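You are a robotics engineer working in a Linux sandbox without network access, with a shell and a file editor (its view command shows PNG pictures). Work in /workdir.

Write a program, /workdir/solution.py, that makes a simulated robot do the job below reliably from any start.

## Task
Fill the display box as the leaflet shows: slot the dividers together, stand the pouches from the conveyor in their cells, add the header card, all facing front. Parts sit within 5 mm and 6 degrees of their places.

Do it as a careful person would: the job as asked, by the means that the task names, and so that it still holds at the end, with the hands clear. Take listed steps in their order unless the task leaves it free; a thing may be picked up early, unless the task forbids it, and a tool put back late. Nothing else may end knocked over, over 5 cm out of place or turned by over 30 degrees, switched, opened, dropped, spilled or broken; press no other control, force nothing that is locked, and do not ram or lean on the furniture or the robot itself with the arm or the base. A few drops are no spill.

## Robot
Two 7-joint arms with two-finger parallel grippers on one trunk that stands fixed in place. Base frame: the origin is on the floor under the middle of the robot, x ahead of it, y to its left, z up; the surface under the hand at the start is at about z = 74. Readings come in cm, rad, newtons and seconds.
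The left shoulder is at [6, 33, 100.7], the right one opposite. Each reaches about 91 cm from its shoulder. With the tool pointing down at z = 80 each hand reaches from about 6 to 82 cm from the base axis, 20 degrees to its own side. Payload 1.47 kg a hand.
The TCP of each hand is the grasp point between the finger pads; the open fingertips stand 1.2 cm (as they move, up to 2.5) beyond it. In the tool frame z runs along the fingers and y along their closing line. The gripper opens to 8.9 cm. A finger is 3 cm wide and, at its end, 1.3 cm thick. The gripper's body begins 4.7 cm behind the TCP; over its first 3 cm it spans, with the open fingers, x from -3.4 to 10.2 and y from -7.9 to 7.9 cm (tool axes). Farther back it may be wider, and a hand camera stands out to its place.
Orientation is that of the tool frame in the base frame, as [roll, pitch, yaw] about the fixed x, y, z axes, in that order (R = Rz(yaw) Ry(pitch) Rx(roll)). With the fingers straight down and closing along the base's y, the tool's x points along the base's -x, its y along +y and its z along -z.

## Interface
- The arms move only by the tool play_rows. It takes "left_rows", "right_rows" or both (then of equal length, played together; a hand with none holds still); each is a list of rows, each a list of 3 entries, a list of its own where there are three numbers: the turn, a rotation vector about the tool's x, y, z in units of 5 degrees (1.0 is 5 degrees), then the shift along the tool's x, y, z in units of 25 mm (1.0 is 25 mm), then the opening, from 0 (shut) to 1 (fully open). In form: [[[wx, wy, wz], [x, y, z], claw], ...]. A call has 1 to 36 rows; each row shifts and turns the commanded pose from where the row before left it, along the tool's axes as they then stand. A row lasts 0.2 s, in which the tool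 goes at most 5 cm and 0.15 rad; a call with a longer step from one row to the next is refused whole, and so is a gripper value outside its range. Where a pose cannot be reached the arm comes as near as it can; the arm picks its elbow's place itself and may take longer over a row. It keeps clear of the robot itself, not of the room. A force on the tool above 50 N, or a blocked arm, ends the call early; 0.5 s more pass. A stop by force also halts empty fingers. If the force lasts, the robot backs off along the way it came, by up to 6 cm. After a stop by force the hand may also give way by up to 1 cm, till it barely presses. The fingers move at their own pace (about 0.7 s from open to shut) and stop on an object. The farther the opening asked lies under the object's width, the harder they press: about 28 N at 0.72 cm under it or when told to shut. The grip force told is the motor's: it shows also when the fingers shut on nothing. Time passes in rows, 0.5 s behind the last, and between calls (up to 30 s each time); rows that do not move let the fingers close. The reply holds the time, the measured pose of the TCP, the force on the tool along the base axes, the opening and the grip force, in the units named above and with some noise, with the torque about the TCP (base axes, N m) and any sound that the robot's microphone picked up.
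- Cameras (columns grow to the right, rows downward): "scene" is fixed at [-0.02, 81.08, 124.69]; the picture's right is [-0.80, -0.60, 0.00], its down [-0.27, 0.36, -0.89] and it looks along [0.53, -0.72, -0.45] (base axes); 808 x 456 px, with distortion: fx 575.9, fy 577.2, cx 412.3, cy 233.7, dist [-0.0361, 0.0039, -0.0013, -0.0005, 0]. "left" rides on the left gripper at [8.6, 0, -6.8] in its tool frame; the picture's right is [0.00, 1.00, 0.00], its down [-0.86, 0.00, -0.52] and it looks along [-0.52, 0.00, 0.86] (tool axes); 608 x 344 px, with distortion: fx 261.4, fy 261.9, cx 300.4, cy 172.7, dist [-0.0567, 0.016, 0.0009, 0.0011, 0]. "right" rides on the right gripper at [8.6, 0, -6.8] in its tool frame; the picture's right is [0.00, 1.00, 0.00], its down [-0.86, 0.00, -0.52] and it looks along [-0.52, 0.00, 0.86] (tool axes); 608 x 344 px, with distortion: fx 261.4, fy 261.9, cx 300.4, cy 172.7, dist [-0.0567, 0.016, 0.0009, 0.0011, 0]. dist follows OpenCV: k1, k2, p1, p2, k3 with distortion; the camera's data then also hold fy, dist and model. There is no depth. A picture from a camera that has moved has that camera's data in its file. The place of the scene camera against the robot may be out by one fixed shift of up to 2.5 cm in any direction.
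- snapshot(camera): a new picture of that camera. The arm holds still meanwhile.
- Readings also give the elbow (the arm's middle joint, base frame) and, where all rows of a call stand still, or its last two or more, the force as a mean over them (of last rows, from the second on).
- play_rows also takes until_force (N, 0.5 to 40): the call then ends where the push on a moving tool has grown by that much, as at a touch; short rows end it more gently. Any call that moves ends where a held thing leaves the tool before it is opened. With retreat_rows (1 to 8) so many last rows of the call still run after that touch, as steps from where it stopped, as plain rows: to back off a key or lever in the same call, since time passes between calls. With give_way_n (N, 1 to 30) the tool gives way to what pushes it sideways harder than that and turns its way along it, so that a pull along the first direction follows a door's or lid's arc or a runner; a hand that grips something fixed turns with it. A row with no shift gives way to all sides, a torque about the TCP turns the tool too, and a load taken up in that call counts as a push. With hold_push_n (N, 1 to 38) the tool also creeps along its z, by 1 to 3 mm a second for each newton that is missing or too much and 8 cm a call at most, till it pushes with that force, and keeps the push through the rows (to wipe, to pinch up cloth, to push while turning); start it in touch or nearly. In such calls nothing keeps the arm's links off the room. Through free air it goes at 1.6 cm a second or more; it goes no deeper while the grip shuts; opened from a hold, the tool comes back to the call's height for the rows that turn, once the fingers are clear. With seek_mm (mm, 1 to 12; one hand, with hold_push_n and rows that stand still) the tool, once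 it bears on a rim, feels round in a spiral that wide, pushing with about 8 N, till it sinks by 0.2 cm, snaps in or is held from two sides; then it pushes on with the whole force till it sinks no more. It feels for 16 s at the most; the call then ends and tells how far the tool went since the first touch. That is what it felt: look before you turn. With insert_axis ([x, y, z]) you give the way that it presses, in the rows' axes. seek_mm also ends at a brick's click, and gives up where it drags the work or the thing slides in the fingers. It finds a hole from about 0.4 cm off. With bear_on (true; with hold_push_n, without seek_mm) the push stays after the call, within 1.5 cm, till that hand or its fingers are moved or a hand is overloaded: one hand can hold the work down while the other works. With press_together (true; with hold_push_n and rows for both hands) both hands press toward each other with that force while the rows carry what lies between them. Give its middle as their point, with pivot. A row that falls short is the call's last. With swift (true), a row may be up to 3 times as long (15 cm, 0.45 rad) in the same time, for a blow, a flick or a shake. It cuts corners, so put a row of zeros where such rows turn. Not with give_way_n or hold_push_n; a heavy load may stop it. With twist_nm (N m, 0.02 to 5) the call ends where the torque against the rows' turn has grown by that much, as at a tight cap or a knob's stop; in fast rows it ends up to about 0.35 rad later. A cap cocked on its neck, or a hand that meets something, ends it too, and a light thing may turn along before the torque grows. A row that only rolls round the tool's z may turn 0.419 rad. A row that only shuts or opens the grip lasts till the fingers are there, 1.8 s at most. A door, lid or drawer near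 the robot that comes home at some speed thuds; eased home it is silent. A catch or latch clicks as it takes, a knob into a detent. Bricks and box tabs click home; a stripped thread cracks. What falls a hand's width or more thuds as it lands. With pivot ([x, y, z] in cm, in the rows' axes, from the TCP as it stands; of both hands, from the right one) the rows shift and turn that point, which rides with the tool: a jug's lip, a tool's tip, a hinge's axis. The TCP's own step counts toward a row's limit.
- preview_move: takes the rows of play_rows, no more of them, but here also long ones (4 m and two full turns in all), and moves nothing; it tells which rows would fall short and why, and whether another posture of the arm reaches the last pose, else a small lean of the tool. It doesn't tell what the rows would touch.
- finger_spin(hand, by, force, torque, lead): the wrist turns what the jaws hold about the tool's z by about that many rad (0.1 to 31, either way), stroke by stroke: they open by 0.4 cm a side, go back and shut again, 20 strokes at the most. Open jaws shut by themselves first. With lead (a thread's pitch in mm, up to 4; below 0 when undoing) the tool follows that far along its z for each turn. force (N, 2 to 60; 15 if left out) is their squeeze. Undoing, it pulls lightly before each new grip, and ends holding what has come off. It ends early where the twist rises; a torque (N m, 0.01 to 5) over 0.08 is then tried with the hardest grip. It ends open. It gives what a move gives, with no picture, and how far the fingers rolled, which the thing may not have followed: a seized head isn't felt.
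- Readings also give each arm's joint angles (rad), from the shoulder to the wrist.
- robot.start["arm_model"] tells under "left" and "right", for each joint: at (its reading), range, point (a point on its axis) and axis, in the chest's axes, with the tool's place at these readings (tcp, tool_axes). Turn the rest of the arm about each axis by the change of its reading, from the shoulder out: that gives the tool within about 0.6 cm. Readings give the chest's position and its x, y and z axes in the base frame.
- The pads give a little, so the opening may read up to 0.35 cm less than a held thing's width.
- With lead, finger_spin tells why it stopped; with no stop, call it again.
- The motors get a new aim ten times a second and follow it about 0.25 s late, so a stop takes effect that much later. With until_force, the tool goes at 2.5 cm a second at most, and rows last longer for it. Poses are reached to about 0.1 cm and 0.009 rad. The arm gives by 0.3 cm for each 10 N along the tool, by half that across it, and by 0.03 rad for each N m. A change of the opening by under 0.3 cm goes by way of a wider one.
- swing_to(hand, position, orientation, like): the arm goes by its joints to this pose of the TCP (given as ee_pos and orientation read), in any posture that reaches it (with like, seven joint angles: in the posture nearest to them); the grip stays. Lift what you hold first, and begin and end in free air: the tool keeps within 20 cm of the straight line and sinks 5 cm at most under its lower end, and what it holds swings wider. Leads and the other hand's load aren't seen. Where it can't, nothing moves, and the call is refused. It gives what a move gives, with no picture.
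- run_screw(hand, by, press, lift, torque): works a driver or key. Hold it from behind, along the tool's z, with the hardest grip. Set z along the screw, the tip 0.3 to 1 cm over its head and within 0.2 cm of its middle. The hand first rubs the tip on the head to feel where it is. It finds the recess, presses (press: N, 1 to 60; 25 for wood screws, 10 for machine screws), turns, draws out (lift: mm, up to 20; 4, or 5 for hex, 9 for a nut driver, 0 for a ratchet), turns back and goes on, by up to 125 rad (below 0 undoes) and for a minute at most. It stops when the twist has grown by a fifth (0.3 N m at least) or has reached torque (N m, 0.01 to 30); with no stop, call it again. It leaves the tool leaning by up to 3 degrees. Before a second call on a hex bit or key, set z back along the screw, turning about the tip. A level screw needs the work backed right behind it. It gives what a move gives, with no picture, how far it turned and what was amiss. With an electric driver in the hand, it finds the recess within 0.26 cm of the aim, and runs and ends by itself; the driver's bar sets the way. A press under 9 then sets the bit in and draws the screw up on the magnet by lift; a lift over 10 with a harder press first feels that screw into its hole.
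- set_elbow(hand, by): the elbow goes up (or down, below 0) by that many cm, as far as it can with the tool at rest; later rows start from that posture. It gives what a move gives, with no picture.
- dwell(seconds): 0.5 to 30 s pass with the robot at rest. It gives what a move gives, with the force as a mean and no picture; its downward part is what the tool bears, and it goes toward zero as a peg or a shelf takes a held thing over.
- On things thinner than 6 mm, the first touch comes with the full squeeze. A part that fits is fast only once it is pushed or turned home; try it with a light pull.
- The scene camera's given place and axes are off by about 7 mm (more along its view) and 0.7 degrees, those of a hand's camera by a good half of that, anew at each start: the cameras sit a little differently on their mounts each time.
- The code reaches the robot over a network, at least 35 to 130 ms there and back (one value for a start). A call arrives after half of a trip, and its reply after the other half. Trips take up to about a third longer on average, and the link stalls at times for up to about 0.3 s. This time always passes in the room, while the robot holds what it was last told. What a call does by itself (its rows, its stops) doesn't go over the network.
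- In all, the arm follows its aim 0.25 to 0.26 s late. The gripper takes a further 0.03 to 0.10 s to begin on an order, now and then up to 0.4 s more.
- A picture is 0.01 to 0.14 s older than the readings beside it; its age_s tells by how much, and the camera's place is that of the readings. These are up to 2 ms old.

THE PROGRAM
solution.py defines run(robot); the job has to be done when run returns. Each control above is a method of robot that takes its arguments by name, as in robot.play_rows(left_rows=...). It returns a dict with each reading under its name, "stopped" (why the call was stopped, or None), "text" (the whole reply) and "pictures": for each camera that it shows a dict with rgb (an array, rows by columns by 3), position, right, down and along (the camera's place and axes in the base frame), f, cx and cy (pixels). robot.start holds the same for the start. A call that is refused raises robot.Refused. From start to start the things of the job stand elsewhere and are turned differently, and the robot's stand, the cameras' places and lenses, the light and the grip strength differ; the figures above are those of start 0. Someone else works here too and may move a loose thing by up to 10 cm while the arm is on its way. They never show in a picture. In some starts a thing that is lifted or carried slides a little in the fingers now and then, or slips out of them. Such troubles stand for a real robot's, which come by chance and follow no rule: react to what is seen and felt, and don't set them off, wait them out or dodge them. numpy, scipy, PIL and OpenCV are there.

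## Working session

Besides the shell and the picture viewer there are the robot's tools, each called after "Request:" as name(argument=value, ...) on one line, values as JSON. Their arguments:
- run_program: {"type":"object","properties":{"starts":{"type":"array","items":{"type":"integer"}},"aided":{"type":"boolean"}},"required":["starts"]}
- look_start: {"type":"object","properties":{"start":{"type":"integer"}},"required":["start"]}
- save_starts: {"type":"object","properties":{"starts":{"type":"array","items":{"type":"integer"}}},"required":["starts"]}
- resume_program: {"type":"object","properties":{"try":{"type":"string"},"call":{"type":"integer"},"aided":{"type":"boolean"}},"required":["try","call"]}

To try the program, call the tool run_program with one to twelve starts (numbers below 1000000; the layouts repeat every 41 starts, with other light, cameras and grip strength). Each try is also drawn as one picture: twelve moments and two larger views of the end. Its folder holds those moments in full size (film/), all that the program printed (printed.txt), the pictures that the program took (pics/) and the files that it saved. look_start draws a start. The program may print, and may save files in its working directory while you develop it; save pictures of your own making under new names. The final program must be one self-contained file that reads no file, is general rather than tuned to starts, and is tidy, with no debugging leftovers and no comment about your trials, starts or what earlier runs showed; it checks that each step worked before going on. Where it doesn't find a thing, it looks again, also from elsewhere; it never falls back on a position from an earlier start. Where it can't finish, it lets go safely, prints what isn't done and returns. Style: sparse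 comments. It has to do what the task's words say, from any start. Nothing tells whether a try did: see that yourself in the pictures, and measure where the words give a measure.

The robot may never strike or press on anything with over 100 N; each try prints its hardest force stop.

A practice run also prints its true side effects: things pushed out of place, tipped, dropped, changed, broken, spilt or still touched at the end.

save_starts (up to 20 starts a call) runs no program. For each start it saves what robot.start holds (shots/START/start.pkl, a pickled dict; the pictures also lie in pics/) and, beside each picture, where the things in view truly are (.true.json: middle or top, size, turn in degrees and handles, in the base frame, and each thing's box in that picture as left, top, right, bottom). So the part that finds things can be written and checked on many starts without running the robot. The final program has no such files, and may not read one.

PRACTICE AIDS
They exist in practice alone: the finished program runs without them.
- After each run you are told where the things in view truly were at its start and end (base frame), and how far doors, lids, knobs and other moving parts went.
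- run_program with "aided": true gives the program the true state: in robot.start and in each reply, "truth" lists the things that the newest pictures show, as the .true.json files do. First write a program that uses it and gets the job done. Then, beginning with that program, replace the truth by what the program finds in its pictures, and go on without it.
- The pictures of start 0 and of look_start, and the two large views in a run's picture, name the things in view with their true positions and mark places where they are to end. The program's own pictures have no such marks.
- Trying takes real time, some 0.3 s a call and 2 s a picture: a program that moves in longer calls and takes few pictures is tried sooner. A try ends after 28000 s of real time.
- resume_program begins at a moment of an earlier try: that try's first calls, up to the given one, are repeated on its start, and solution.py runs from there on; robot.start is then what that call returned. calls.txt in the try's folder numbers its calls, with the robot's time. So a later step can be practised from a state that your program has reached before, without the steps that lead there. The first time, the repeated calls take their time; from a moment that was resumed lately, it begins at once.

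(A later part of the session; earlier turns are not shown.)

View /workdir/dev/v.png

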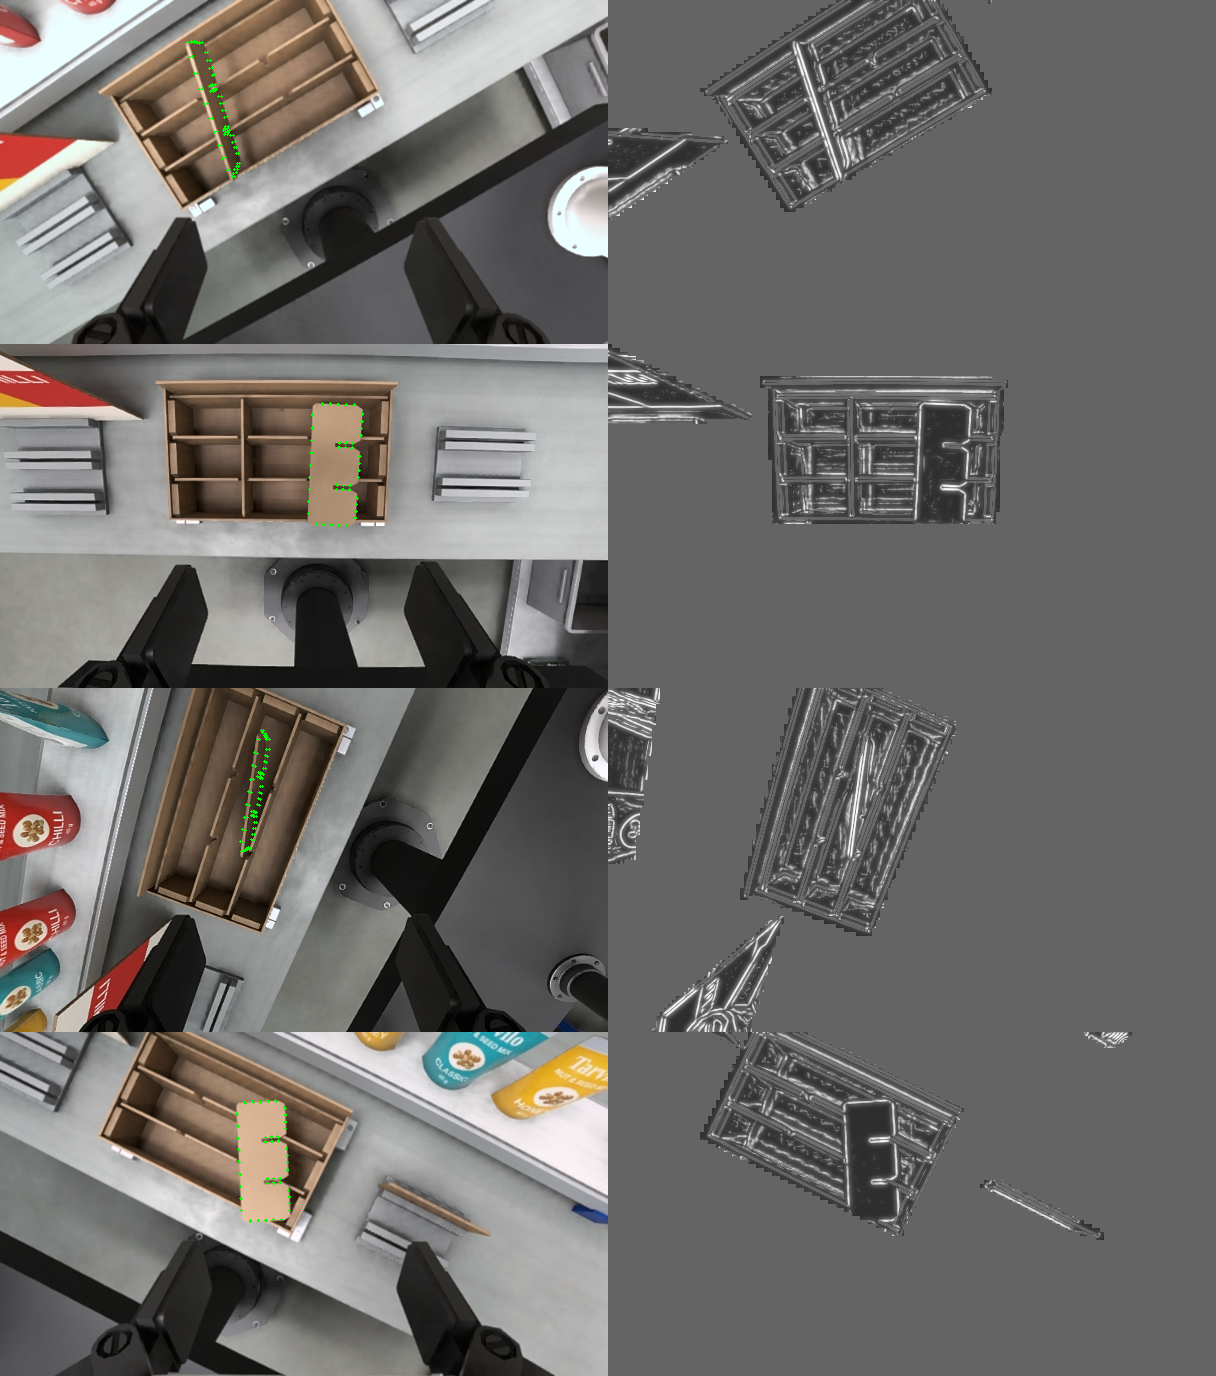

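```bash
cd /workdir && wc -l src/*.py && cat build.sh && cat src/a_shape.py src/b_things.py
```

```text
  126 src/a_shape.py
  162 src/b_things.py
  366 src/c_see.py
  138 src/d_arm.py
  208 src/e_plan.py
  306 src/f_job.py
  429 src/g_job.py
 1735 total
#!/bin/bash
# build.sh [extra files]: joins the sources into solution.py
cd /workdir; python3 - "$@" <<'P'
import glob,sys
s='\n\n'.join(open(f).read() for f in sorted(glob.glob('src/[a-z]_*.py')))
for f in sys.argv[1:]: s+=open(f).read()
open('solution.py','w').write(s); compile(s,'solution.py','exec')
P
"""Fills the display box: dividers, nine pouches, header card. Lengths in cm, angles in degrees."""
import collections
import copy
import functools
import itertools

import cv2
import numpy as np
from scipy.sparse import coo_matrix
from scipy.sparse.csgraph import dijkstra
from scipy.spatial.transform import Rotation as Rot

EYE3 = np.eye(3)
UP = EYE3[2]
DOWN = np.diag([-1.0, 1.0, -1.0])
SIGNS = np.array(list(itertools.product((-1.0, 1.0), repeat=3)))
FLAVOURS = ("teal", "yellow", "red")
TABLE = 74.0
FULL_OPEN = 8.9


def turn(axis, degrees):
    return Rot.from_euler(axis, degrees, degrees=True).as_matrix()


def spun(vector):
    return Rot.from_rotvec(vector, degrees=True).as_matrix()


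def wrap(degrees):
    return (degrees + 180.0) % 360.0 - 180.0


def unit(v):
    return v / np.linalg.norm(v, axis=-1, keepdims=True)


def angle_between(Ra, Rb):
    return float(np.degrees(Rot.from_matrix(Ra.T @ Rb).magnitude()))


def lattice(ticks):
    return np.stack(np.meshgrid(*ticks, indexing="ij"), -1)


class Blocks:
    """A set of oriented boxes."""

    def __init__(self, centre, half, axes):
        self.centre, self.half, self.axes = centre, half, axes

    @staticmethod
    def spanning(*spans):
        """From (x0, x1, y0, y1, z0, z1) tuples."""
        s = np.array(spans, float).reshape(-1, 3, 2)
        return Blocks(s.mean(2), np.abs(s[..., 1] - s[..., 0]) / 2, np.tile(EYE3, (len(s), 1, 1)))

    @staticmethod
    def joined(sets):
        sets = list(sets) + [Blocks.spanning()]
        return Blocks(*(np.concatenate([getattr(s, k) for s in sets]) for k in ("centre", "half", "axes")))

    def placed(self, p, R):
        """At one pose, or copied to each of a stack of poses."""
        p, R = np.reshape(p, (-1, 1, 3)), np.reshape(R, (-1, 1, 3, 3))
        centre = p + (R @ self.centre[..., None])[..., 0]
        axes = np.broadcast_to(R @ self.axes, centre.shape + (3,))
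        return Blocks(centre.reshape(-1, 3), np.tile(self.half, (len(centre), 1)), axes.reshape(-1, 3, 3))

    def corners(self):
        return self.centre[:, None] + (SIGNS * self.half[:, None]) @ self.axes.transpose(0, 2, 1)

    def edges(self):
        """The ends of all edges."""
        pairs = [(a, a + b) for a in range(8) for b in (1, 2, 4) if not a & b]
        return self.corners()[:, pairs].reshape(-1, 2, 3)

    def reach(self):
        return (np.abs(self.axes) @ self.half[..., None])[..., 0]

    def separators(self, other, i, j):
        """For these pairs of boxes, the lines that may part them and their joint half length along each."""
        A, B = self.axes[i].transpose(0, 2, 1), other.axes[j].transpose(0, 2, 1)
        crossed = np.cross(A[:, :, None], B[:, None]).reshape(-1, 9, 3)
        lines = np.concatenate([A, B, crossed / (np.linalg.norm(crossed, axis=2, keepdims=True) + 1e-9)], 1)
        spans = np.abs(lines @ self.axes[i]) @ self.half[i][..., None] + np.abs(lines @ other.axes[j]) @ other.half[j][..., None]
        return lines, np.where(np.abs(lines).sum(2) > 0.9, spans[..., 0], np.inf)

    def gaps(self, other, far=2.0):
        """For each box, a lower bound of its distance to the other set."""
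        i, j = np.nonzero((np.abs(self.centre[:, None] - other.centre) - self.reach()[:, None] - other.reach()).max(2) < far)
        lines, spans = self.separators(other, i, j)
        gap = np.abs(lines @ (self.centre[i] - other.centre[j])[..., None])[..., 0] - spans
        out = np.full(len(self.centre), far)
        np.minimum.at(out, i, gap.max(1, initial=-np.inf))
        return out

    def room(self, p, R, other):
        """The least gap with this set at each of a stack of poses."""
        return self.placed(p, R).gaps(other).reshape(-1, len(self.centre)).min(1)

    def gap_field(self, other, ticks, far=2.0):
        """The least gap with this set shifted to each point of a grid."""
        i, j = np.indices((len(self.centre), len(other.centre))).reshape(2, -1)
        middles, reaches = other.centre[j] - self.centre[i], self.reach()[i] + other.reach()[j] + far
        bounds = np.array([np.searchsorted(ticks[k], [middles[:, k] - reaches[:, k], middles[:, k] + reaches[:, k]]) for k in range(3)])
        near = (bounds[:, 0] < bounds[:, 1]).all(0)
        points = lattice(ticks)
        out = np.full(points.shape[:3], far)
        for lines, spans, middle, ends in zip(*self.separators(other, i[near], j[near]), middles[near], bounds.transpose(2, 0, 1)[near]):
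            window = tuple(slice(*end) for end in ends)
            gap = (np.abs(lines @ (points[window] - middle).reshape(-1, 3).T) - spans[:, None]).max(0)
            out[window] = np.minimum(out[window], gap.reshape(out[window].shape))
        return out

    def hit(self, origin, rays, swell=0.15):
        """How far along each ray the first box begins; inf where all are missed."""
        o = np.einsum("...ki,kij->...kj", origin[..., None, :] - self.centre, self.axes)
        d = (rays @ np.hstack([*self.axes, np.zeros((3, 0))])).reshape(rays.shape[:-1] + self.half.shape) + 1e-9
        middle, depth = -o / d, (self.half + swell) / np.abs(d)
        near, far = (middle - depth).max(-1), (middle + depth).min(-1)
        return np.where((near <= far) & (far > 0), np.maximum(near, 0), np.inf).min(-1, initial=np.inf)


def cuboid(*span):
    return Blocks.spanning(span).corners()[0]
# Parts have their thickness along x (the front looks along -x), their width along y and their top along z.
# The box's frame stands on the table under the middle of its cells.
COLOURS = ("card",) + FLAVOURS
FLOOR, RIM, BACK_TOP, BACK_FACE = 0.35, 5.95, 7.3, 7.7
BELT_TOP, BELT_MIDDLE, RACK_FLOOR, RACK_TOP, TABLE_EDGE = 6.0, 18.0, 0.8, 2.7, -13.2
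ROW_PITCH, COLUMN_PITCH = 4.7, 7.9
# How far a pose may be off along and about a thing's own axes.
STANDING = np.array([1.0, 1.0, 0.004, 0.02, 0.02, 12.0])
RACKED = np.array([0.6, 0.6, 0.004, 0.02, 0.6, 2.0])
LEANING = np.array([0.6, 0.6, 0.004, 0.02, 3.0, 2.0])
ANYHOW = np.array([0.6, 0.6, 0.6, 6.0, 6.0, 6.0])


class Thing:
    """A rigid thing: blocks bound it, patches are convex areas of one colour, marks sample its skin, rim a card's edges."""

    def __init__(self, kind, blocks, colours=(), patches=(), marks=None, hull=None, rim=None):
        self.kind, self.blocks, self.colours, self.patches, self.rim = kind, blocks, colours, patches, rim
        self.name = kind if kind != "pouch" else colours[0] + " pouch"
        self.hull = blocks.corners().reshape(-1, 3) if hull is None else hull
        self.half = np.abs(self.hull).max(0)
        self.radius = np.linalg.norm(self.half) + 0.5
        if marks is not None:
            self.point, self.normal, self.area = marks[:, :3], marks[:, 3:6], marks[:, 6]
            self.colour, self.chance = marks[:, 7].astype(int), marks[:, 8]
        self.p, self.R = None, EYE3
        self.play = {"pouch": STANDING, "header card": LEANING}.get(kind, RACKED)
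        self.home, self.place, self.done, self.fallen, self.doubt = None, None, False, False, None

    def world(self, points):
        return points @ self.R.T + self.p

    def local(self, points):
        return (points - self.p) @ self.R

    def solid(self):
        return self.blocks.placed(self.p, self.R)

    def foot(self):
        """The height of the lowest point over the table."""
        return self.world(self.hull)[:, 2].min() - TABLE


def flat_marks(span, normal, colour, step, chance=0.95):
    ends = np.reshape(span, (3, 2)).astype(float)
    size = ends[:, 1] - ends[:, 0]
    counts = np.maximum(np.round(size / step), 1).astype(int)
    points = ends[:, 0] + (np.array(list(np.ndindex(*counts))) + 0.5) / counts * size
    area = np.prod(size[size > 0]) / len(points)
    return np.array([[*p, *normal, area, COLOURS.index(colour), chance] for p in points])


def rim_marks(*edges):
    """From (y0, z0, y1, z1) of edges that have the card on their left: rows of point, direction, outward normal, length."""
    rows = []
    for (y0, z0, y1, z1), x in itertools.product(edges, (-0.15, 0.15)):
        a, b = np.array([x, y0, z0]), np.array([x, y1, z1])
        length = np.linalg.norm(b - a)
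        n, along = int(length ** 0.8) + 2, (b - a) / length
        rows += [[*(a + (b - a) * (k + 0.5) / n), *along, 0, along[2], -along[1], length / n] for k in range(n)]
    return np.array(rows)


def make_box():
    guides = [(x0, x1, 11.7 * s, 12.5 * s, FLOOR, 5.5) for x0, x1 in ((-6.9, -2.7), (-2, 2), (2.7, 6.9)) for s in (-1, 1)]
    blocks = Blocks.spanning(
        (-7.2, -6.9, -12.8, 12.8, 0, RIM), (BACK_FACE, 8, -12.8, 12.8, 0, BACK_TOP), (6.9, 7.2, -12.8, 12.8, 0, 5.2),
        (-7.2, 8, -12.8, -12.5, 0, RIM), (-7.2, 8, 12.5, 12.8, 0, RIM), (-6.9, 6.9, -11.7, 11.7, 0, FLOOR), *guides)
    patches = [("card", cuboid(-7.2, 8, -12.8, 12.8, 0, RIM), None),
               ("card", cuboid(BACK_FACE, 8, -12.8, 12.8, 0, BACK_TOP), None)]
    marks = [flat_marks((-7.2, 8, -12.8, 12.8, RIM, RIM), UP, "card", 2.2)]
    marks += [flat_marks((-7.2, 8, y, y, 0, RIM), (0, np.sign(y), 0), "card", 3) for y in (-12.8, 12.8)]
    marks += [flat_marks((-7.2, -7.2, y - 4.2, y + 4.2, 0, RIM), (-1, 0, 0), c, 3, 0.4)
              for y, c in zip((8.5, 0, -8.5), FLAVOURS)]
    return Thing("box", blocks, ("card",), patches, np.vstack(marks))


def make_divider(kind):
    half, slot, side = (12.35, COLUMN_PITCH / 2, 1) if kind == "long divider" else (6.75, ROW_PITCH / 2, -1)
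    span = (-0.15, 0.15, -half, half, -2.75, 2.75)
    marks = [flat_marks((x, x) + span[2:], (np.sign(x), 0, 0), "card", half / 9) for x in span[:2]]
    marks += [flat_marks(span[:4] + (z, z), (0, 0, np.sign(z)), "card", 2, 0.7) for z in span[4:]]
    end, edges = half - 0.55, [(slot - 0.75, 2.75, 0.75 - slot, 2.75)]
    edges += [(-end, -2.75, end, -2.75), (half, -2.2, half, 2.2), (-half, 2.2, -half, -2.2)]
    edges += [(end, 2.75, slot + 0.75, 2.75), (-slot - 0.75, 2.75, -end, 2.75)]
    edges += [edge for y in (-slot, slot) for edge in ((y + 0.25, 2.2, y + 0.25, 0), (y - 0.25, 0, y - 0.25, 2.2))]
    return Thing(kind, Blocks.spanning(span), ("card",), [("card", cuboid(*span), None)], np.vstack(marks),
                 rim=rim_marks(*side * np.array(edges)))


def make_header():
    span, front = (-0.15, 0.15, -12.3, 12.3, -9, 9), np.array([-1.0, 0, 0])
    bands = [(c, (-0.15, -0.15, y - 4.1, y + 4.1, -3.4, 5.28)) for y, c in zip((8.2, 0, -8.2), FLAVOURS)]
    patches = [(c, cuboid(*s), front) for c, s in bands] + [("card", cuboid(*span), -front)]
    marks = [flat_marks(s, front, c, 1.6, 0.9) for c, s in bands]
    marks.append(flat_marks((0.15, 0.15) + span[2:], -front, "card", 2.5))
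    rim = rim_marks((-12, -9, 12, -9), (12.3, -8.5, 12.3, 8.5), (12, 9, -12, 9), (-12.3, 8.5, -12.3, -8.5))
    return Thing("header card", Blocks.spanning(span), COLOURS, patches, np.vstack(marks), rim=rim)


def pouch_skin(side, across, z):
    """A point of the front (side -1) or back (1); across runs from -1 to 1."""
    bulge = np.interp(z, [-5.5, -3.5, -1.5, 0.5, 2.5, 4.25], [1.73, 1.65, 1.5, 1.12, 0.45, 0.03])
    return np.array([side * bulge * (1 - across ** 2) ** 0.72, across * min(3.28 + 0.054 * z, 3.5), z])


def make_pouch(flavour):
    body = np.array([pouch_skin(s, a, z) for s in (-1, 1) for a in np.sin(np.linspace(-1, 1, 13) * np.pi / 2)
                     for z in (-5.5, -3.5, -1.5, 0.5, 2.5, 4.25)])
    marks = []
    for side, a, z in itertools.product((-1, 1), np.linspace(-6 / 7, 6 / 7, 7), np.linspace(-4.95, 4.95, 10)):
        p = pouch_skin(side, a, z)
        n = side * np.cross(pouch_skin(side, a + 0.14, z) - pouch_skin(side, a - 0.14, z),
                            pouch_skin(side, a, z + 0.55) - pouch_skin(side, a, z - 0.55))
        if side < 0:
            blank = np.hypot(p[1] / 1.7, (z + 0.5) / 1.45) < 1
            chance = 0.65 if abs(p[1]) < 2.3 and (1.2 < z < 3.6 or -4.2 < z < -2.2) else 0.92
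        else:
            blank, chance = abs(p[1]) < 2.45 and -4 < z < 3.4, 0.92
        marks.append([*p, *unit(n), np.linalg.norm(n), COLOURS.index(flavour), 0.04 if blank or z > 4.25 else chance])
    marks += [[*pouch_skin(s, a, -5.5) * [0.5, 1, 1], 0, 0, -1, 2.3, COLOURS.index(flavour), 0.6]
              for s in (-1, 1) for a in (-0.55, 0, 0.55)]
    blocks = Blocks.spanning((-1.7, 1.7, -2, 2, -5.5, 0), (-1.1, 1.1, -3.3, 3.3, -5.5, 2.5), (-0.45, 0.45, -3.5, 3.5, 2.5, 5.5))
    hull = np.vstack([body, cuboid(0, 0, -3.5, 3.5, 5.5, 5.5)])
    return Thing("pouch", blocks, (flavour,), [(flavour, body, None)], np.array(marks), hull)


def make_part(kind, flavour=FLAVOURS[0]):
    return make_pouch(flavour) if kind == "pouch" else make_header() if kind == "header card" else make_divider(kind)


def make_fixtures():
    """The bench, the leaflet on its stand and the box's printed front, in the frame of the box between its stops."""
    stops = [(x - 2.15, x + 2.15, y - 2.2, y + 2.2, 0, 1.2) for x in (-6.35, 7.2) for y in (-12.15, 12.15)]
    racks = [(-7.3, 7.3, 24, 37, 0, RACK_FLOOR), (-5, 5, -33, -21, 0, RACK_FLOOR)]
    racks += [(x + 0.25 * s, x + 1.25 * s, y - 6.1, y + 6.1, 0, RACK_TOP)
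              for x, y in ((-5.5, 30.5), (0, 30.5), (5.5, 30.5), (-3, -27), (3, -27)) for s in (-1, 1)]
    bench = Blocks.spanning((TABLE_EDGE, 90, -150, 150, -8, 0), (12.3, 23.7, -66, 51, 0, BELT_TOP), *racks, *stops)
    sheet = Blocks.spanning((-1.5, 3, -23, 23, -17, 17)).placed([40.4, -5, 22.3], turn("y", 35))
    stand = Blocks.spanning((28.5, 50, -28, 18, 0, 10))
    panel = Blocks.spanning((-7.2, -7.1, -12.8, 12.8, 0, RIM - 0.3))
    return [Thing("bench", bench), Thing("leaflet", Blocks.joined([sheet, stand]), COLOURS), Thing("front panel", panel, FLAVOURS)]


def finger_tip(opening):
    """How far the fingertips stand beyond the TCP."""
    return 2.5 - 1.3 * (opening / FULL_OPEN) ** 2.5


def finger_blocks(opening):
    y, tip = opening / 2, finger_tip(opening)
    return Blocks.spanning(*[span for s in (-1, 1) for span in ((-1.5, 1.5, s * y, s * (y + 1.3), tip - 4.2, tip),
                                                                (-1.9, 1.9, s * y, s * (y + 2.8), -4.7, tip - 3.8))])


def wrist_blocks(opening):
    wide = max(5.1, opening / 2 + 3.45)
    return Blocks.spanning((-3.4, 3.4, -wide, wide, -8, -4.7), (-5.6, 5.6, -5.1, 5.1, -30, -8), (3.4, 10.6, -2.6, 2.6, -11, -4.9))


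def hand_blocks(opening):
    return Blocks.joined([finger_blocks(opening), wrist_blocks(opening)])
```

```bash
cd /workdir && cat src/c_see.py
```

```text
HUES = {"card": (18, 31.5, 0.2, 0.7), "yellow": (31.5, 62, 0.36, 1.0),
        "red": (-16, 11, 0.3, 1.0), "teal": (165, 203, 0.25, 1.0)}
OPPONENT = {"card": (1, 0, -1), "yellow": (0.5, 0.5, -1), "red": (1, -1, 0), "teal": (-1, 0.5, 0.5)}
SLANTS = 12


def mask_index(colour, cosine):
    return colour + len(COLOURS) * ((cosine < 0.42) & (colour > 0))


def white_balanced(rgb):
    image = rgb.astype(np.float32)
    pixels = image[::3, ::3].reshape(-1, 3)
    pixels = pixels[(pixels.min(1) > 40) & (pixels.max(1) < 245)]
    tints, cast = np.log(pixels[:, [0, 2]] / pixels[:, 1:2]), np.zeros(2)
    for radius in (0.3, 0.15, 0.08):
        grey = tints[np.linalg.norm(tints - cast, axis=1) < radius]
        if len(grey) > 200:
            cast = np.median(grey, axis=0)
    return image / np.exp([cast[0], 0, cast[1]]).astype(np.float32)


def sample(image, uv):
    flat = np.reshape(uv, (-1, 2)).astype(np.float32)
    grid = np.resize(flat, (len(flat) // 1000 + 1, 1000, 2))
    values = cv2.remap(image, grid, None, cv2.INTER_LINEAR, borderMode=cv2.BORDER_REPLICATE)
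    return values.ravel()[:len(flat)].reshape(np.shape(uv)[:-1])


class Picture:
    """A hand camera's picture. mount is that camera's shared correction (shift, turn); hands are blocks in view."""

    def __init__(self, shot, mount, hands):
        u, _, vt = np.linalg.svd(np.array([shot["right"], shot["down"], shot["along"]]).T)
        self.given = np.array(shot["position"], float), u @ vt
        self.mount, self.hands = mount, hands
        self.focal = np.array([shot["f"], shot.get("fy", shot["f"])])
        self.centre = np.array([shot["cx"], shot["cy"]])
        self.dist = np.array(shot.get("dist", np.zeros(5)), float)
        image = white_balanced(shot["rgb"])
        self.size = np.array(image.shape[1::-1])
        hue, saturation, value = cv2.split(cv2.cvtColor(cv2.GaussianBlur(image, (0, 0), 0.7) / 255, cv2.COLOR_RGB2HSV))
        hue = (hue + 60) % 360 - 60
        hue[(np.abs(hue - 34) < 4) & (saturation < 0.5) & (value < 0.55)] = 30  # card in the shade
        masks = [(hue > h0 - wider) & (hue <= h1 + wider) & (saturation > s0 * paler) & (saturation <= s1) & (value > 0.13)
                 for wider, paler in ((0, 1), (3, 0.45)) for h0, h1, s0, s1 in map(HUES.get, COLOURS)]
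        # The second half of the masks is for faces seen so obliquely that their sheen pales them.
        self.mask = np.array([cv2.GaussianBlur(m.astype(np.float32), (0, 0), 0.8) for m in masks])
        self.image = image

    def frame(self):
        p, R = self.given
        return p + R @ self.mount[:3], R @ spun(self.mount[3:])

    def project(self, points):
        p, R = self.frame()
        q = (points - p) @ R
        z = np.maximum(q[..., 2], 0.5)
        x, y = q[..., 0] / z, q[..., 1] / z
        k1, k2, p1, p2, k3 = self.dist
        r = np.minimum(x * x + y * y, 2.5)
        g = 1 + r * (k1 + r * (k2 + r * k3))
        uv = np.stack([x * g + 2 * p1 * x * y + p2 * (r + 2 * x * x), y * g + p1 * (r + 2 * y * y) + 2 * p2 * x * y], -1)
        return uv * self.focal + self.centre

    def rays(self, uv):
        K = np.array([[self.focal[0], 0, self.centre[0]], [0, self.focal[1], self.centre[1]], [0, 0, 1]])
        flat = cv2.undistortPoints(np.reshape(uv, (-1, 1, 2)).astype(float), K, self.dist).reshape(-1, 2)
        return unit(np.c_[flat, np.ones(len(flat))] @ self.frame()[1].T).reshape(np.shape(uv)[:-1] + (3,))

    def holds(self, uv, margin):
        u, v = uv[..., 0], uv[..., 1]
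        return (u > margin) & (v > margin) & (u < self.size[0] - 1 - margin) & (v < self.size[1] - 1 - margin)

    def edge_offsets(self, colour, uv, normal, reach):
        """Along each outward normal, where the colour ends (px), and whether it clearly does."""
        s = np.arange(-reach - 3, reach + 3.01, 0.5)
        lines = uv[:, None] + s[:, None] * normal[:, None]
        side = normal[:, None, ::-1] * [1, -1]
        tint = self.image @ np.array(OPPONENT[colour], np.float32)
        tint = sum(sample(tint, lines + k * side) for k in (-1, 0, 1)) / 3
        mask = sample(self.mask[COLOURS.index(colour)], lines)
        fall = tint[:, 4:-8] - tint[:, 8:-4]
        bounded = (np.maximum(mask[:, 3:-9], mask[:, 1:-11]) > 0.5) & (mask[:, 12:] < 0.35)
        s = s[6:-6]
        k = np.argmax(fall * bounded * np.exp(-(s / reach) ** 2), 1)
        rows = np.arange(len(uv))
        found = bounded[rows, k] & (fall[rows, k] > 6)
        weight = np.maximum(fall - 0.6 * fall[rows, k][:, None], 0) * (np.abs(s - s[k][:, None]) <= 2) + 1e-9
        return (weight * s).sum(1) / weight.sum(1), found


def outline(picture, points, spacing=4.0):
    """Points along the silhouette of a convex body, with their outward normals in the picture."""
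    p, R = picture.frame()
    q = (points - p) @ R
    flat = q[:, :2] / np.maximum(q[:, 2:], 0.5) * picture.focal
    ring = cv2.convexHull(flat.astype(np.float32), returnPoints=False)[:, 0]
    a, b = ring, np.roll(ring, -1)
    ends = np.cumsum(np.linalg.norm(flat[b] - flat[a], axis=1))
    at = np.arange(spacing / 2, ends[-1], max(spacing, ends[-1] / 400))
    k = np.searchsorted(ends, at)
    share = 1 - (ends[k] - at) / np.diff(ends, prepend=0)[k]
    za, zb = np.maximum(q[a[k], 2], 0.5), np.maximum(q[b[k], 2], 0.5)
    share = share * za / (share * za + (1 - share) * zb)
    edge = points[b[k]] - points[a[k]]
    on = points[a[k]] + share[:, None] * edge
    along = unit(picture.project(on + 0.01 * edge) - picture.project(on) + 1e-12)
    return on, along[:, ::-1] * [1, -1]


def edge_matches(thing, picture, others, reach):
    """The thing's outline points that should show, each with the edge found near it: points, normals, pixels, found."""
    eye = picture.frame()[0]
    screens = Blocks.joined([picture.hands] + [t.solid() for t in others])
    parts = [(np.zeros((0, 3)), np.zeros((0, 2)), np.zeros((0, 2)), np.zeros(0, bool))]
    for colour, points, facing in thing.patches:
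        if facing is not None and unit(thing.local(eye)) @ facing < 0.08:
            continue
        on, normal = outline(picture, thing.world(points))
        uv = picture.project(on)
        keep = picture.holds(uv, 5)
        if not keep.any():
            continue
        on, normal, uv = on[keep], normal[keep], uv[keep]
        distance = np.linalg.norm(on - eye, axis=1)
        keep = (screens.hit(eye, picture.rays(np.array([uv - 2 * normal, uv + 2 * normal]))) > distance - 0.9).all(0)
        if thing.kind == "box":
            local = thing.local(on)
            keep &= ~((local[:, 0] < -7) & (local[:, 2] < RIM - 0.3))
            keep &= np.isinf(thing.solid().hit(eye, picture.rays(uv + 3 * normal), 0))
        offset, found = picture.edge_offsets(colour, uv, normal, reach)
        alike = Blocks.joined(t.solid() for t in others if any(patch[0] == colour for patch in t.patches))
        keep &= found | np.isinf(alike.hit(eye, picture.rays(uv + 3 * normal)))
        parts.append((thing.local(on)[keep], normal[keep], (uv + offset[:, None] * normal)[keep], found[keep]))
    return [np.concatenate(column) for column in zip(*parts)]


def refine(thing, pictures, others, slack, mounts=(), reaches=(9, 5, 3, 2.5), pivot=None):
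    """Fits the pose, and these camera mounts, to the edges in the pictures.

    slack: how far the pose may be off along and about the thing's own axes. Gives the share of edges that agree.
    """
    p0, R0 = thing.p.copy(), thing.R.copy()
    pivot = np.zeros(3) if pivot is None else pivot
    blur = 6 + 6 * len(mounts)
    sigma = np.concatenate([slack, *[[0.4, 0.4, 0.6, 0.5, 0.5, 0.5]] * len(mounts), [0.3] * len(pictures)])
    x = np.concatenate([np.zeros(6), *mounts, np.zeros(len(pictures))])
    for reach in reaches:
        matches = [edge_matches(thing, picture, others, reach) for picture in pictures]
        for _ in range(3):
            H, g, agree = np.diag(sigma ** -2.0), x / sigma ** 2, []
            for n, (picture, (local, normal, target, found)) in enumerate(zip(pictures, matches)):
                points = thing.world(local)
                uv = picture.project(points)
                slope = ((picture.project(points[:, None] + 0.01 * EYE3) - uv[:, None]) * normal[:, None]).sum(2) / 0.01
                J = np.zeros((len(uv), len(x)))
                J[:, :3], J[:, blur + n] = slope @ R0, 1
                J[:, 3:6] = np.radians(np.cross(points - thing.world(pivot), slope) @ R0)
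                eye, axes = picture.frame()
                for k, mount in enumerate(mounts):
                    if mount is picture.mount:
                        J[:, 6 + 6 * k:12 + 6 * k] = -np.c_[slope @ axes, np.radians(np.cross(points - eye, slope) @ axes)]
                miss = ((uv - target) * normal).sum(1) + x[blur + n]
                weight = found / (1 + (miss / (reach / 3.5)) ** 2) / (1 + found.sum() / 60)
                H, g = H + J.T @ (weight[:, None] * J), g + J.T @ (weight * miss)
                agree += list(found & (np.abs(miss) < 1.5))
            x = x - np.linalg.solve(H, g)
            thing.R = R0 @ spun(x[3:6])
            thing.p = p0 + R0 @ (x[:3] + pivot) - thing.R @ pivot
            for k, mount in enumerate(mounts):
                mount[:] = x[6 + 6 * k:12 + 6 * k]
    thing.doubt = np.sqrt(np.diag(np.linalg.inv(H))[:6])
    return np.sum(agree) / max(len(agree), 30)


def sightings(thing, pictures, others):
    """For each of the thing's marks, on how many pixels it should show and on how many its colour does."""
    points, normals = thing.world(thing.point), thing.normal @ thing.R.T
    screens = Blocks.joined(t.solid() for t in others)
    due, coloured = np.zeros((2, len(points)))
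    for picture in pictures:
        eye, uv = picture.frame()[0], picture.project(points)
        distance, rays = np.linalg.norm(points - eye, axis=1), unit(points - eye)
        shown = picture.holds(uv, 2) & (np.minimum(screens.hit(eye, rays), picture.hands.hit(eye, rays)) > distance - 0.6)
        cosine = -(rays * normals).sum(1)
        pixels = shown * (cosine > 0.12) * cosine * thing.area * picture.focal.prod() / distance ** 2
        u, v = np.clip(uv + 0.5, 0, picture.size - 1).astype(int).T
        due, coloured = due + pixels, coloured + pixels * picture.mask[mask_index(thing.colour, cosine), v, u]
    return due, coloured


def agreement(thing, pictures, others):
    """How many coloured pixels the thing should show at its pose, and the share of them that is there."""
    due, coloured = (pixels[thing.chance > 0.8].sum() for pixels in sightings(thing, pictures, others))
    return due, coloured / (due + 1e-9)


def likelihood(thing, pictures, others):
    """How well the thing's print matches the pictures."""
    due, coloured = sightings(thing, pictures, others)
    return coloured @ np.log(thing.chance) + (due - coloured) @ np.log(1 - thing.chance)


def slots_shown(divider, pictures):
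    """Above 0 as far as the slots show at the edge that should have them, below 0 as far as they show at the other."""
    pitch, side = (COLUMN_PITCH, 1) if divider.kind == "long divider" else (ROW_PITCH, -1)
    heights = side * np.array([-2.2, -1.6, -1.0, 1.0, 1.6, 2.2])
    spots = lattice([[0], [-pitch / 2, pitch / 2], heights])[0, :, :, None] + np.linspace(-0.9, 0.9, 13)[:, None] * EYE3[1]
    total = 0.0
    for picture in pictures:
        uv = picture.project(divider.world(spots))
        colours = np.log(10 + np.stack([sample(np.ascontiguousarray(plane), uv) for plane in cv2.split(picture.image)], -1))
        contrast = np.linalg.norm(colours[:, :, 3:-3, None] - colours[:, :, None, ::12], axis=-1).min(3).max(2)
        flanked = (sample(picture.mask[0], uv)[..., ::12].min(2) > 0.7) & picture.holds(uv, 2).all(2)
        total += (flanked * np.clip(contrast - 0.1, 0, 0.4)).sum(0) @ np.sign(side * heights)
    return total


def slant_bin(direction):
    return np.round(np.arctan2(direction[..., 1], direction[..., 0]) / np.pi * SLANTS).astype(int) % SLANTS


def creases(picture, depth, region, others):
    """Where card lies before card, only shading parts them. For each slant and pixel, the weight of an edge there.

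    Edges of the other things count for nothing. Also gives the pixels on fresh edges, and these edges' directions.
    """
    shade = cv2.GaussianBlur(np.log(picture.image.sum(2) + 30), (0, 0), 0.8)
    gx, gy = (cv2.Sobel(shade, -1, *order, scale=1 / 8) for order in ((1, 0), (0, 1)))
    soft = np.hypot(*(cv2.GaussianBlur(g, (0, 0), 2.2) for g in (gx, gy)))
    sharp = np.maximum(np.hypot(gx, gy) - soft - 0.002, 0)
    sharp, slant = sharp / (cv2.dilate(sharp, np.ones((5, 5))) + 0.008), np.arctan2(gx, -gy)
    a, b = Blocks.joined(t.solid() for t in others if "card" in t.colours).edges().transpose(1, 0, 2)
    points = a + np.linspace(0, 1, 200)[:, None, None] * (b - a)
    uv = picture.project(points)
    u, v = np.clip(uv + 0.5, 0, picture.size - 1).astype(int).transpose(2, 0, 1)
    farthest = cv2.dilate(depth.astype(np.float32), np.ones((3, 3)))[v // Evidence.STEP, u // Evidence.STEP]
    shown = picture.holds(uv, 0) & (np.linalg.norm(points - picture.frame()[0], axis=2) < farthest + 1)
    known = np.zeros((SLANTS,) + shade.shape, np.uint8)
    for k in (-1, 0, 1):
        known[(slant_bin(np.gradient(uv, axis=0))[shown] + k) % SLANTS, v[shown], u[shown]] = 1
    weights = np.zeros(known.shape, np.float16)
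    for k in range(SLANTS):
        edge = sharp * np.clip(1.4 - 3 * np.abs(np.sin(slant - k * np.pi / SLANTS)), 0, 1)
        edge = np.where(cv2.dilate(known[k], np.ones((5, 5))), np.minimum(edge, 0.25), edge)
        weights[k] = region * (2.2 * edge + 1.8 * cv2.GaussianBlur(cv2.dilate(edge, np.ones((3, 3))), (0, 0), 2.5) - 0.9)
    fresh = weights.max(0) > 1
    xx, xy = (cv2.GaussianBlur(g, (0, 0), 2)[fresh] for g in (gy * gy - gx * gx, -2 * gx * gy))
    angle = np.arctan2(xy, xx) / 2
    return weights, np.argwhere(fresh)[:, ::-1], np.c_[np.cos(angle), np.sin(angle)]


class Evidence:
    """Pictures with what is already accounted for in them, to weigh guesses at one thing's pose."""

    STEP, STRAY = 4, 0.06

    def __init__(self, thing, pictures, others):
        self.thing, self.views, self.creased = thing, [], []
        for picture in pictures:
            eye = picture.frame()[0]
            grid = np.mgrid[:picture.size[0]:self.STEP, :picture.size[1]:self.STEP].T + (self.STEP - 1) / 2
            rays = picture.rays(grid)
            depth = picture.hands.hit(eye, rays)
            covered = np.zeros((len(COLOURS),) + depth.shape, np.float32)
            for other in others:
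                near = rays @ unit(other.p - eye) > 1 - other.radius ** 2 / np.sum((other.p - eye) ** 2)
                near |= np.linalg.norm(other.p - eye) < other.radius
                begins = np.full(depth.shape, np.inf)
                begins[near] = other.solid().hit(eye, rays[near], 0.25)
                depth = np.minimum(depth, begins)
                covered[[COLOURS.index(c) for c in other.colours]] += np.isfinite(begins)
            covered = covered.repeat(self.STEP, 1).repeat(self.STEP, 2)[:, :picture.size[1], :picture.size[0]]
            self.views.append((picture, depth, picture.mask * np.tile(covered == 0, (2, 1, 1))))
            if thing.rim is not None and covered[0].any():
                self.creased.append((picture, depth, *creases(picture, depth, covered[0] > 0, others)))

    def glimpse(self, picture, depth, points):
        """For each point, the way to the camera, its pixel, and whether nothing hides it."""
        away = picture.frame()[0] - points
        distance, uv = np.sqrt(np.einsum("ijk,ijk->ij", away, away)), picture.project(points)
        u, v = np.clip(uv + 0.5, 0, picture.size - 1).astype(int).transpose(2, 0, 1)
        return away / distance[..., None], u, v, picture.holds(uv, 1) & (distance < depth[v // self.STEP, u // self.STEP] + 0.9)

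    def score(self, p, R):
        """How much better each guess explains the pictures than the thing's not being there."""
        t, total = self.thing, np.zeros(len(p))
        gain, loss = np.log(t.chance / self.STRAY), np.log((1 - t.chance) / (1 - self.STRAY))
        for k in np.array_split(np.arange(len(p)), len(p) // 200 + 1):
            points, normals = p[k, None] + t.point @ R[k].transpose(0, 2, 1), t.normal @ R[k].transpose(0, 2, 1)
            for picture, depth, fresh in self.views:
                away, u, v, shown = self.glimpse(picture, depth, points)
                cosine = np.maximum(np.einsum("ijk,ijk->ij", away, normals), 0)
                at = mask_index(t.colour, cosine), v, u
                total[k] += (shown * t.area * cosine * (fresh[at] * gain + (1 - picture.mask[at]) * loss)).sum(1)
            for picture, depth, weights, _, _ in self.creased:
                points, along = p[k, None] + t.rim[:, :3] @ R[k].transpose(0, 2, 1), t.rim[:, 3:6] @ R[k].transpose(0, 2, 1)
                away, u, v, shown = self.glimpse(picture, depth, points)
                away = away @ R[k]
                facing = np.where(away[..., 0] * t.rim[:, 0] > 0, 1, np.clip((away * t.rim[:, 6:9]).sum(2), 0, 0.6))
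                length = t.rim[:, 9] * np.sqrt(1.001 - (away * t.rim[:, 3:6]).sum(2) ** 2)
                slant = slant_bin(picture.project(points + 0.1 * along) - picture.project(points))
                total[k] += (shown * facing * length * weights[slant, v, u]).sum(1)
        return total

    def crease_guesses(self, rng, n=12000):
        """Poses that put one of the card's long edges on a fresh edge in a picture."""
        t, out = self.thing, []
        views = [view for view in self.creased if len(view[3]) > 40]
        for picture, _, _, pixels, directions in views:
            k = rng.integers(len(pixels), size=n // len(views))
            eye, ray, next_ray = picture.frame()[0], picture.rays(pixels[k]), picture.rays(pixels[k] + directions[k])
            height, rise, roll = np.where(rng.random((3, len(k))) < 0.45, [[RIM], [0], [0]], [
                rng.uniform(0, RIM + 2 * t.half[2], len(k)), rng.normal(0, 0.3, len(k)), rng.uniform(0, 90, len(k))])
            plane = unit(np.cross(ray, next_ray))
            along = unit(np.cross(plane, UP))
            along = unit(along + rise[:, None] * np.cross(plane, along))
            side = unit(np.cross(along, UP))
            R = np.stack([side, along, np.cross(side, along)], 2) @ turn("y", roll + 90 * rng.integers(4, size=len(k)))
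            anchor = np.c_[0 * k, rng.uniform(-1, 1, len(k)), rng.choice([-1, 1], len(k))] * t.half
            p = eye + ray * ((TABLE + height - eye[2]) / np.minimum(ray[:, 2], -0.01))[:, None] - (R @ anchor[..., None])[..., 0]
            above = p[:, 2] + (R[:, 2] @ t.hull.T).min(1) > TABLE - 0.5
            out.append((p[above], R[above]))
        return out

    def guesses(self, R, levels, rng):
        """For each attitude, a position that rests on its level and puts a mark on an unexplained pixel."""
        t, out = self.thing, self.crease_guesses(rng)
        spots = [(view[0], c, np.argwhere(view[2][c] > 0.9)[:, ::-1]) for view in self.views for c in np.unique(t.colour)]
        spots = [s for s in spots if len(s[2]) > 20]
        for i, (picture, c, pixels) in enumerate(spots):
            k = np.arange(i, len(R), len(spots))
            mark = t.point[rng.choice(np.flatnonzero((t.colour == c) & (t.chance > 0.3)), len(k))]
            arm = (R[k] @ mark[..., None])[..., 0]
            height = levels[k] - (R[k, 2] @ t.hull.T).min(1) + arm[:, 2]
            eye, rays = picture.frame()[0], picture.rays(pixels[rng.integers(len(pixels), size=len(k))])
            out.append((eye + rays * ((height - eye[2]) / np.minimum(rays[:, 2], -0.01))[:, None] - arm, R[k]))
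        return [np.concatenate(column) for column in zip((np.zeros((0, 3)), R[:0]), *out)]

    def climb(self, p, R, freedom, rng, rounds=14, tries=30):
        """Improves each guess by random steps that shrink. freedom scales the steps along and about the base axes."""
        rows = np.arange(len(p))
        for size in np.geomspace(1, 0.1, rounds):
            steps = rng.normal(size=(len(p), tries, 6)) * freedom * size * rng.uniform(0.2, 1, (len(p), tries, 1))
            steps[:, 0] = 0
            ps, Rs = p[:, None] + steps[..., :3], spun(steps[..., 3:].reshape(-1, 3)).reshape(-1, tries, 3, 3) @ R[:, None]
            scores = self.score(ps.reshape(-1, 3), Rs.reshape(-1, 3, 3)).reshape(-1, tries)
            best = scores.argmax(1)
            p, R = ps[rows, best], Rs[rows, best]
        return p, R, scores[rows, best]

    def search(self, R, levels, within, freedom, rng, keep=8):
        """The best few poses as (score, p, R), best first."""
        p, R = self.guesses(R, levels, rng)
        inside = within(p)
        p, R = p[inside], R[inside]
        scores, picks = self.score(p, R), []
        while len(picks) < keep and scores.max(initial=-np.inf) > -np.inf:
            k = scores.argmax()
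            picks.append(k)
            scores[(np.linalg.norm(p - p[k], axis=1) < 2.5) & ((R * R[k]).sum((1, 2)) > 2.5)] = -np.inf
        if not picks:
            return []
        p, R, scores = self.climb(p[picks], R[picks], freedom, rng)
        return [(scores[k], p[k], R[k]) for k in np.argsort(-scores) if within(p[k:k + 1])[0]]
```

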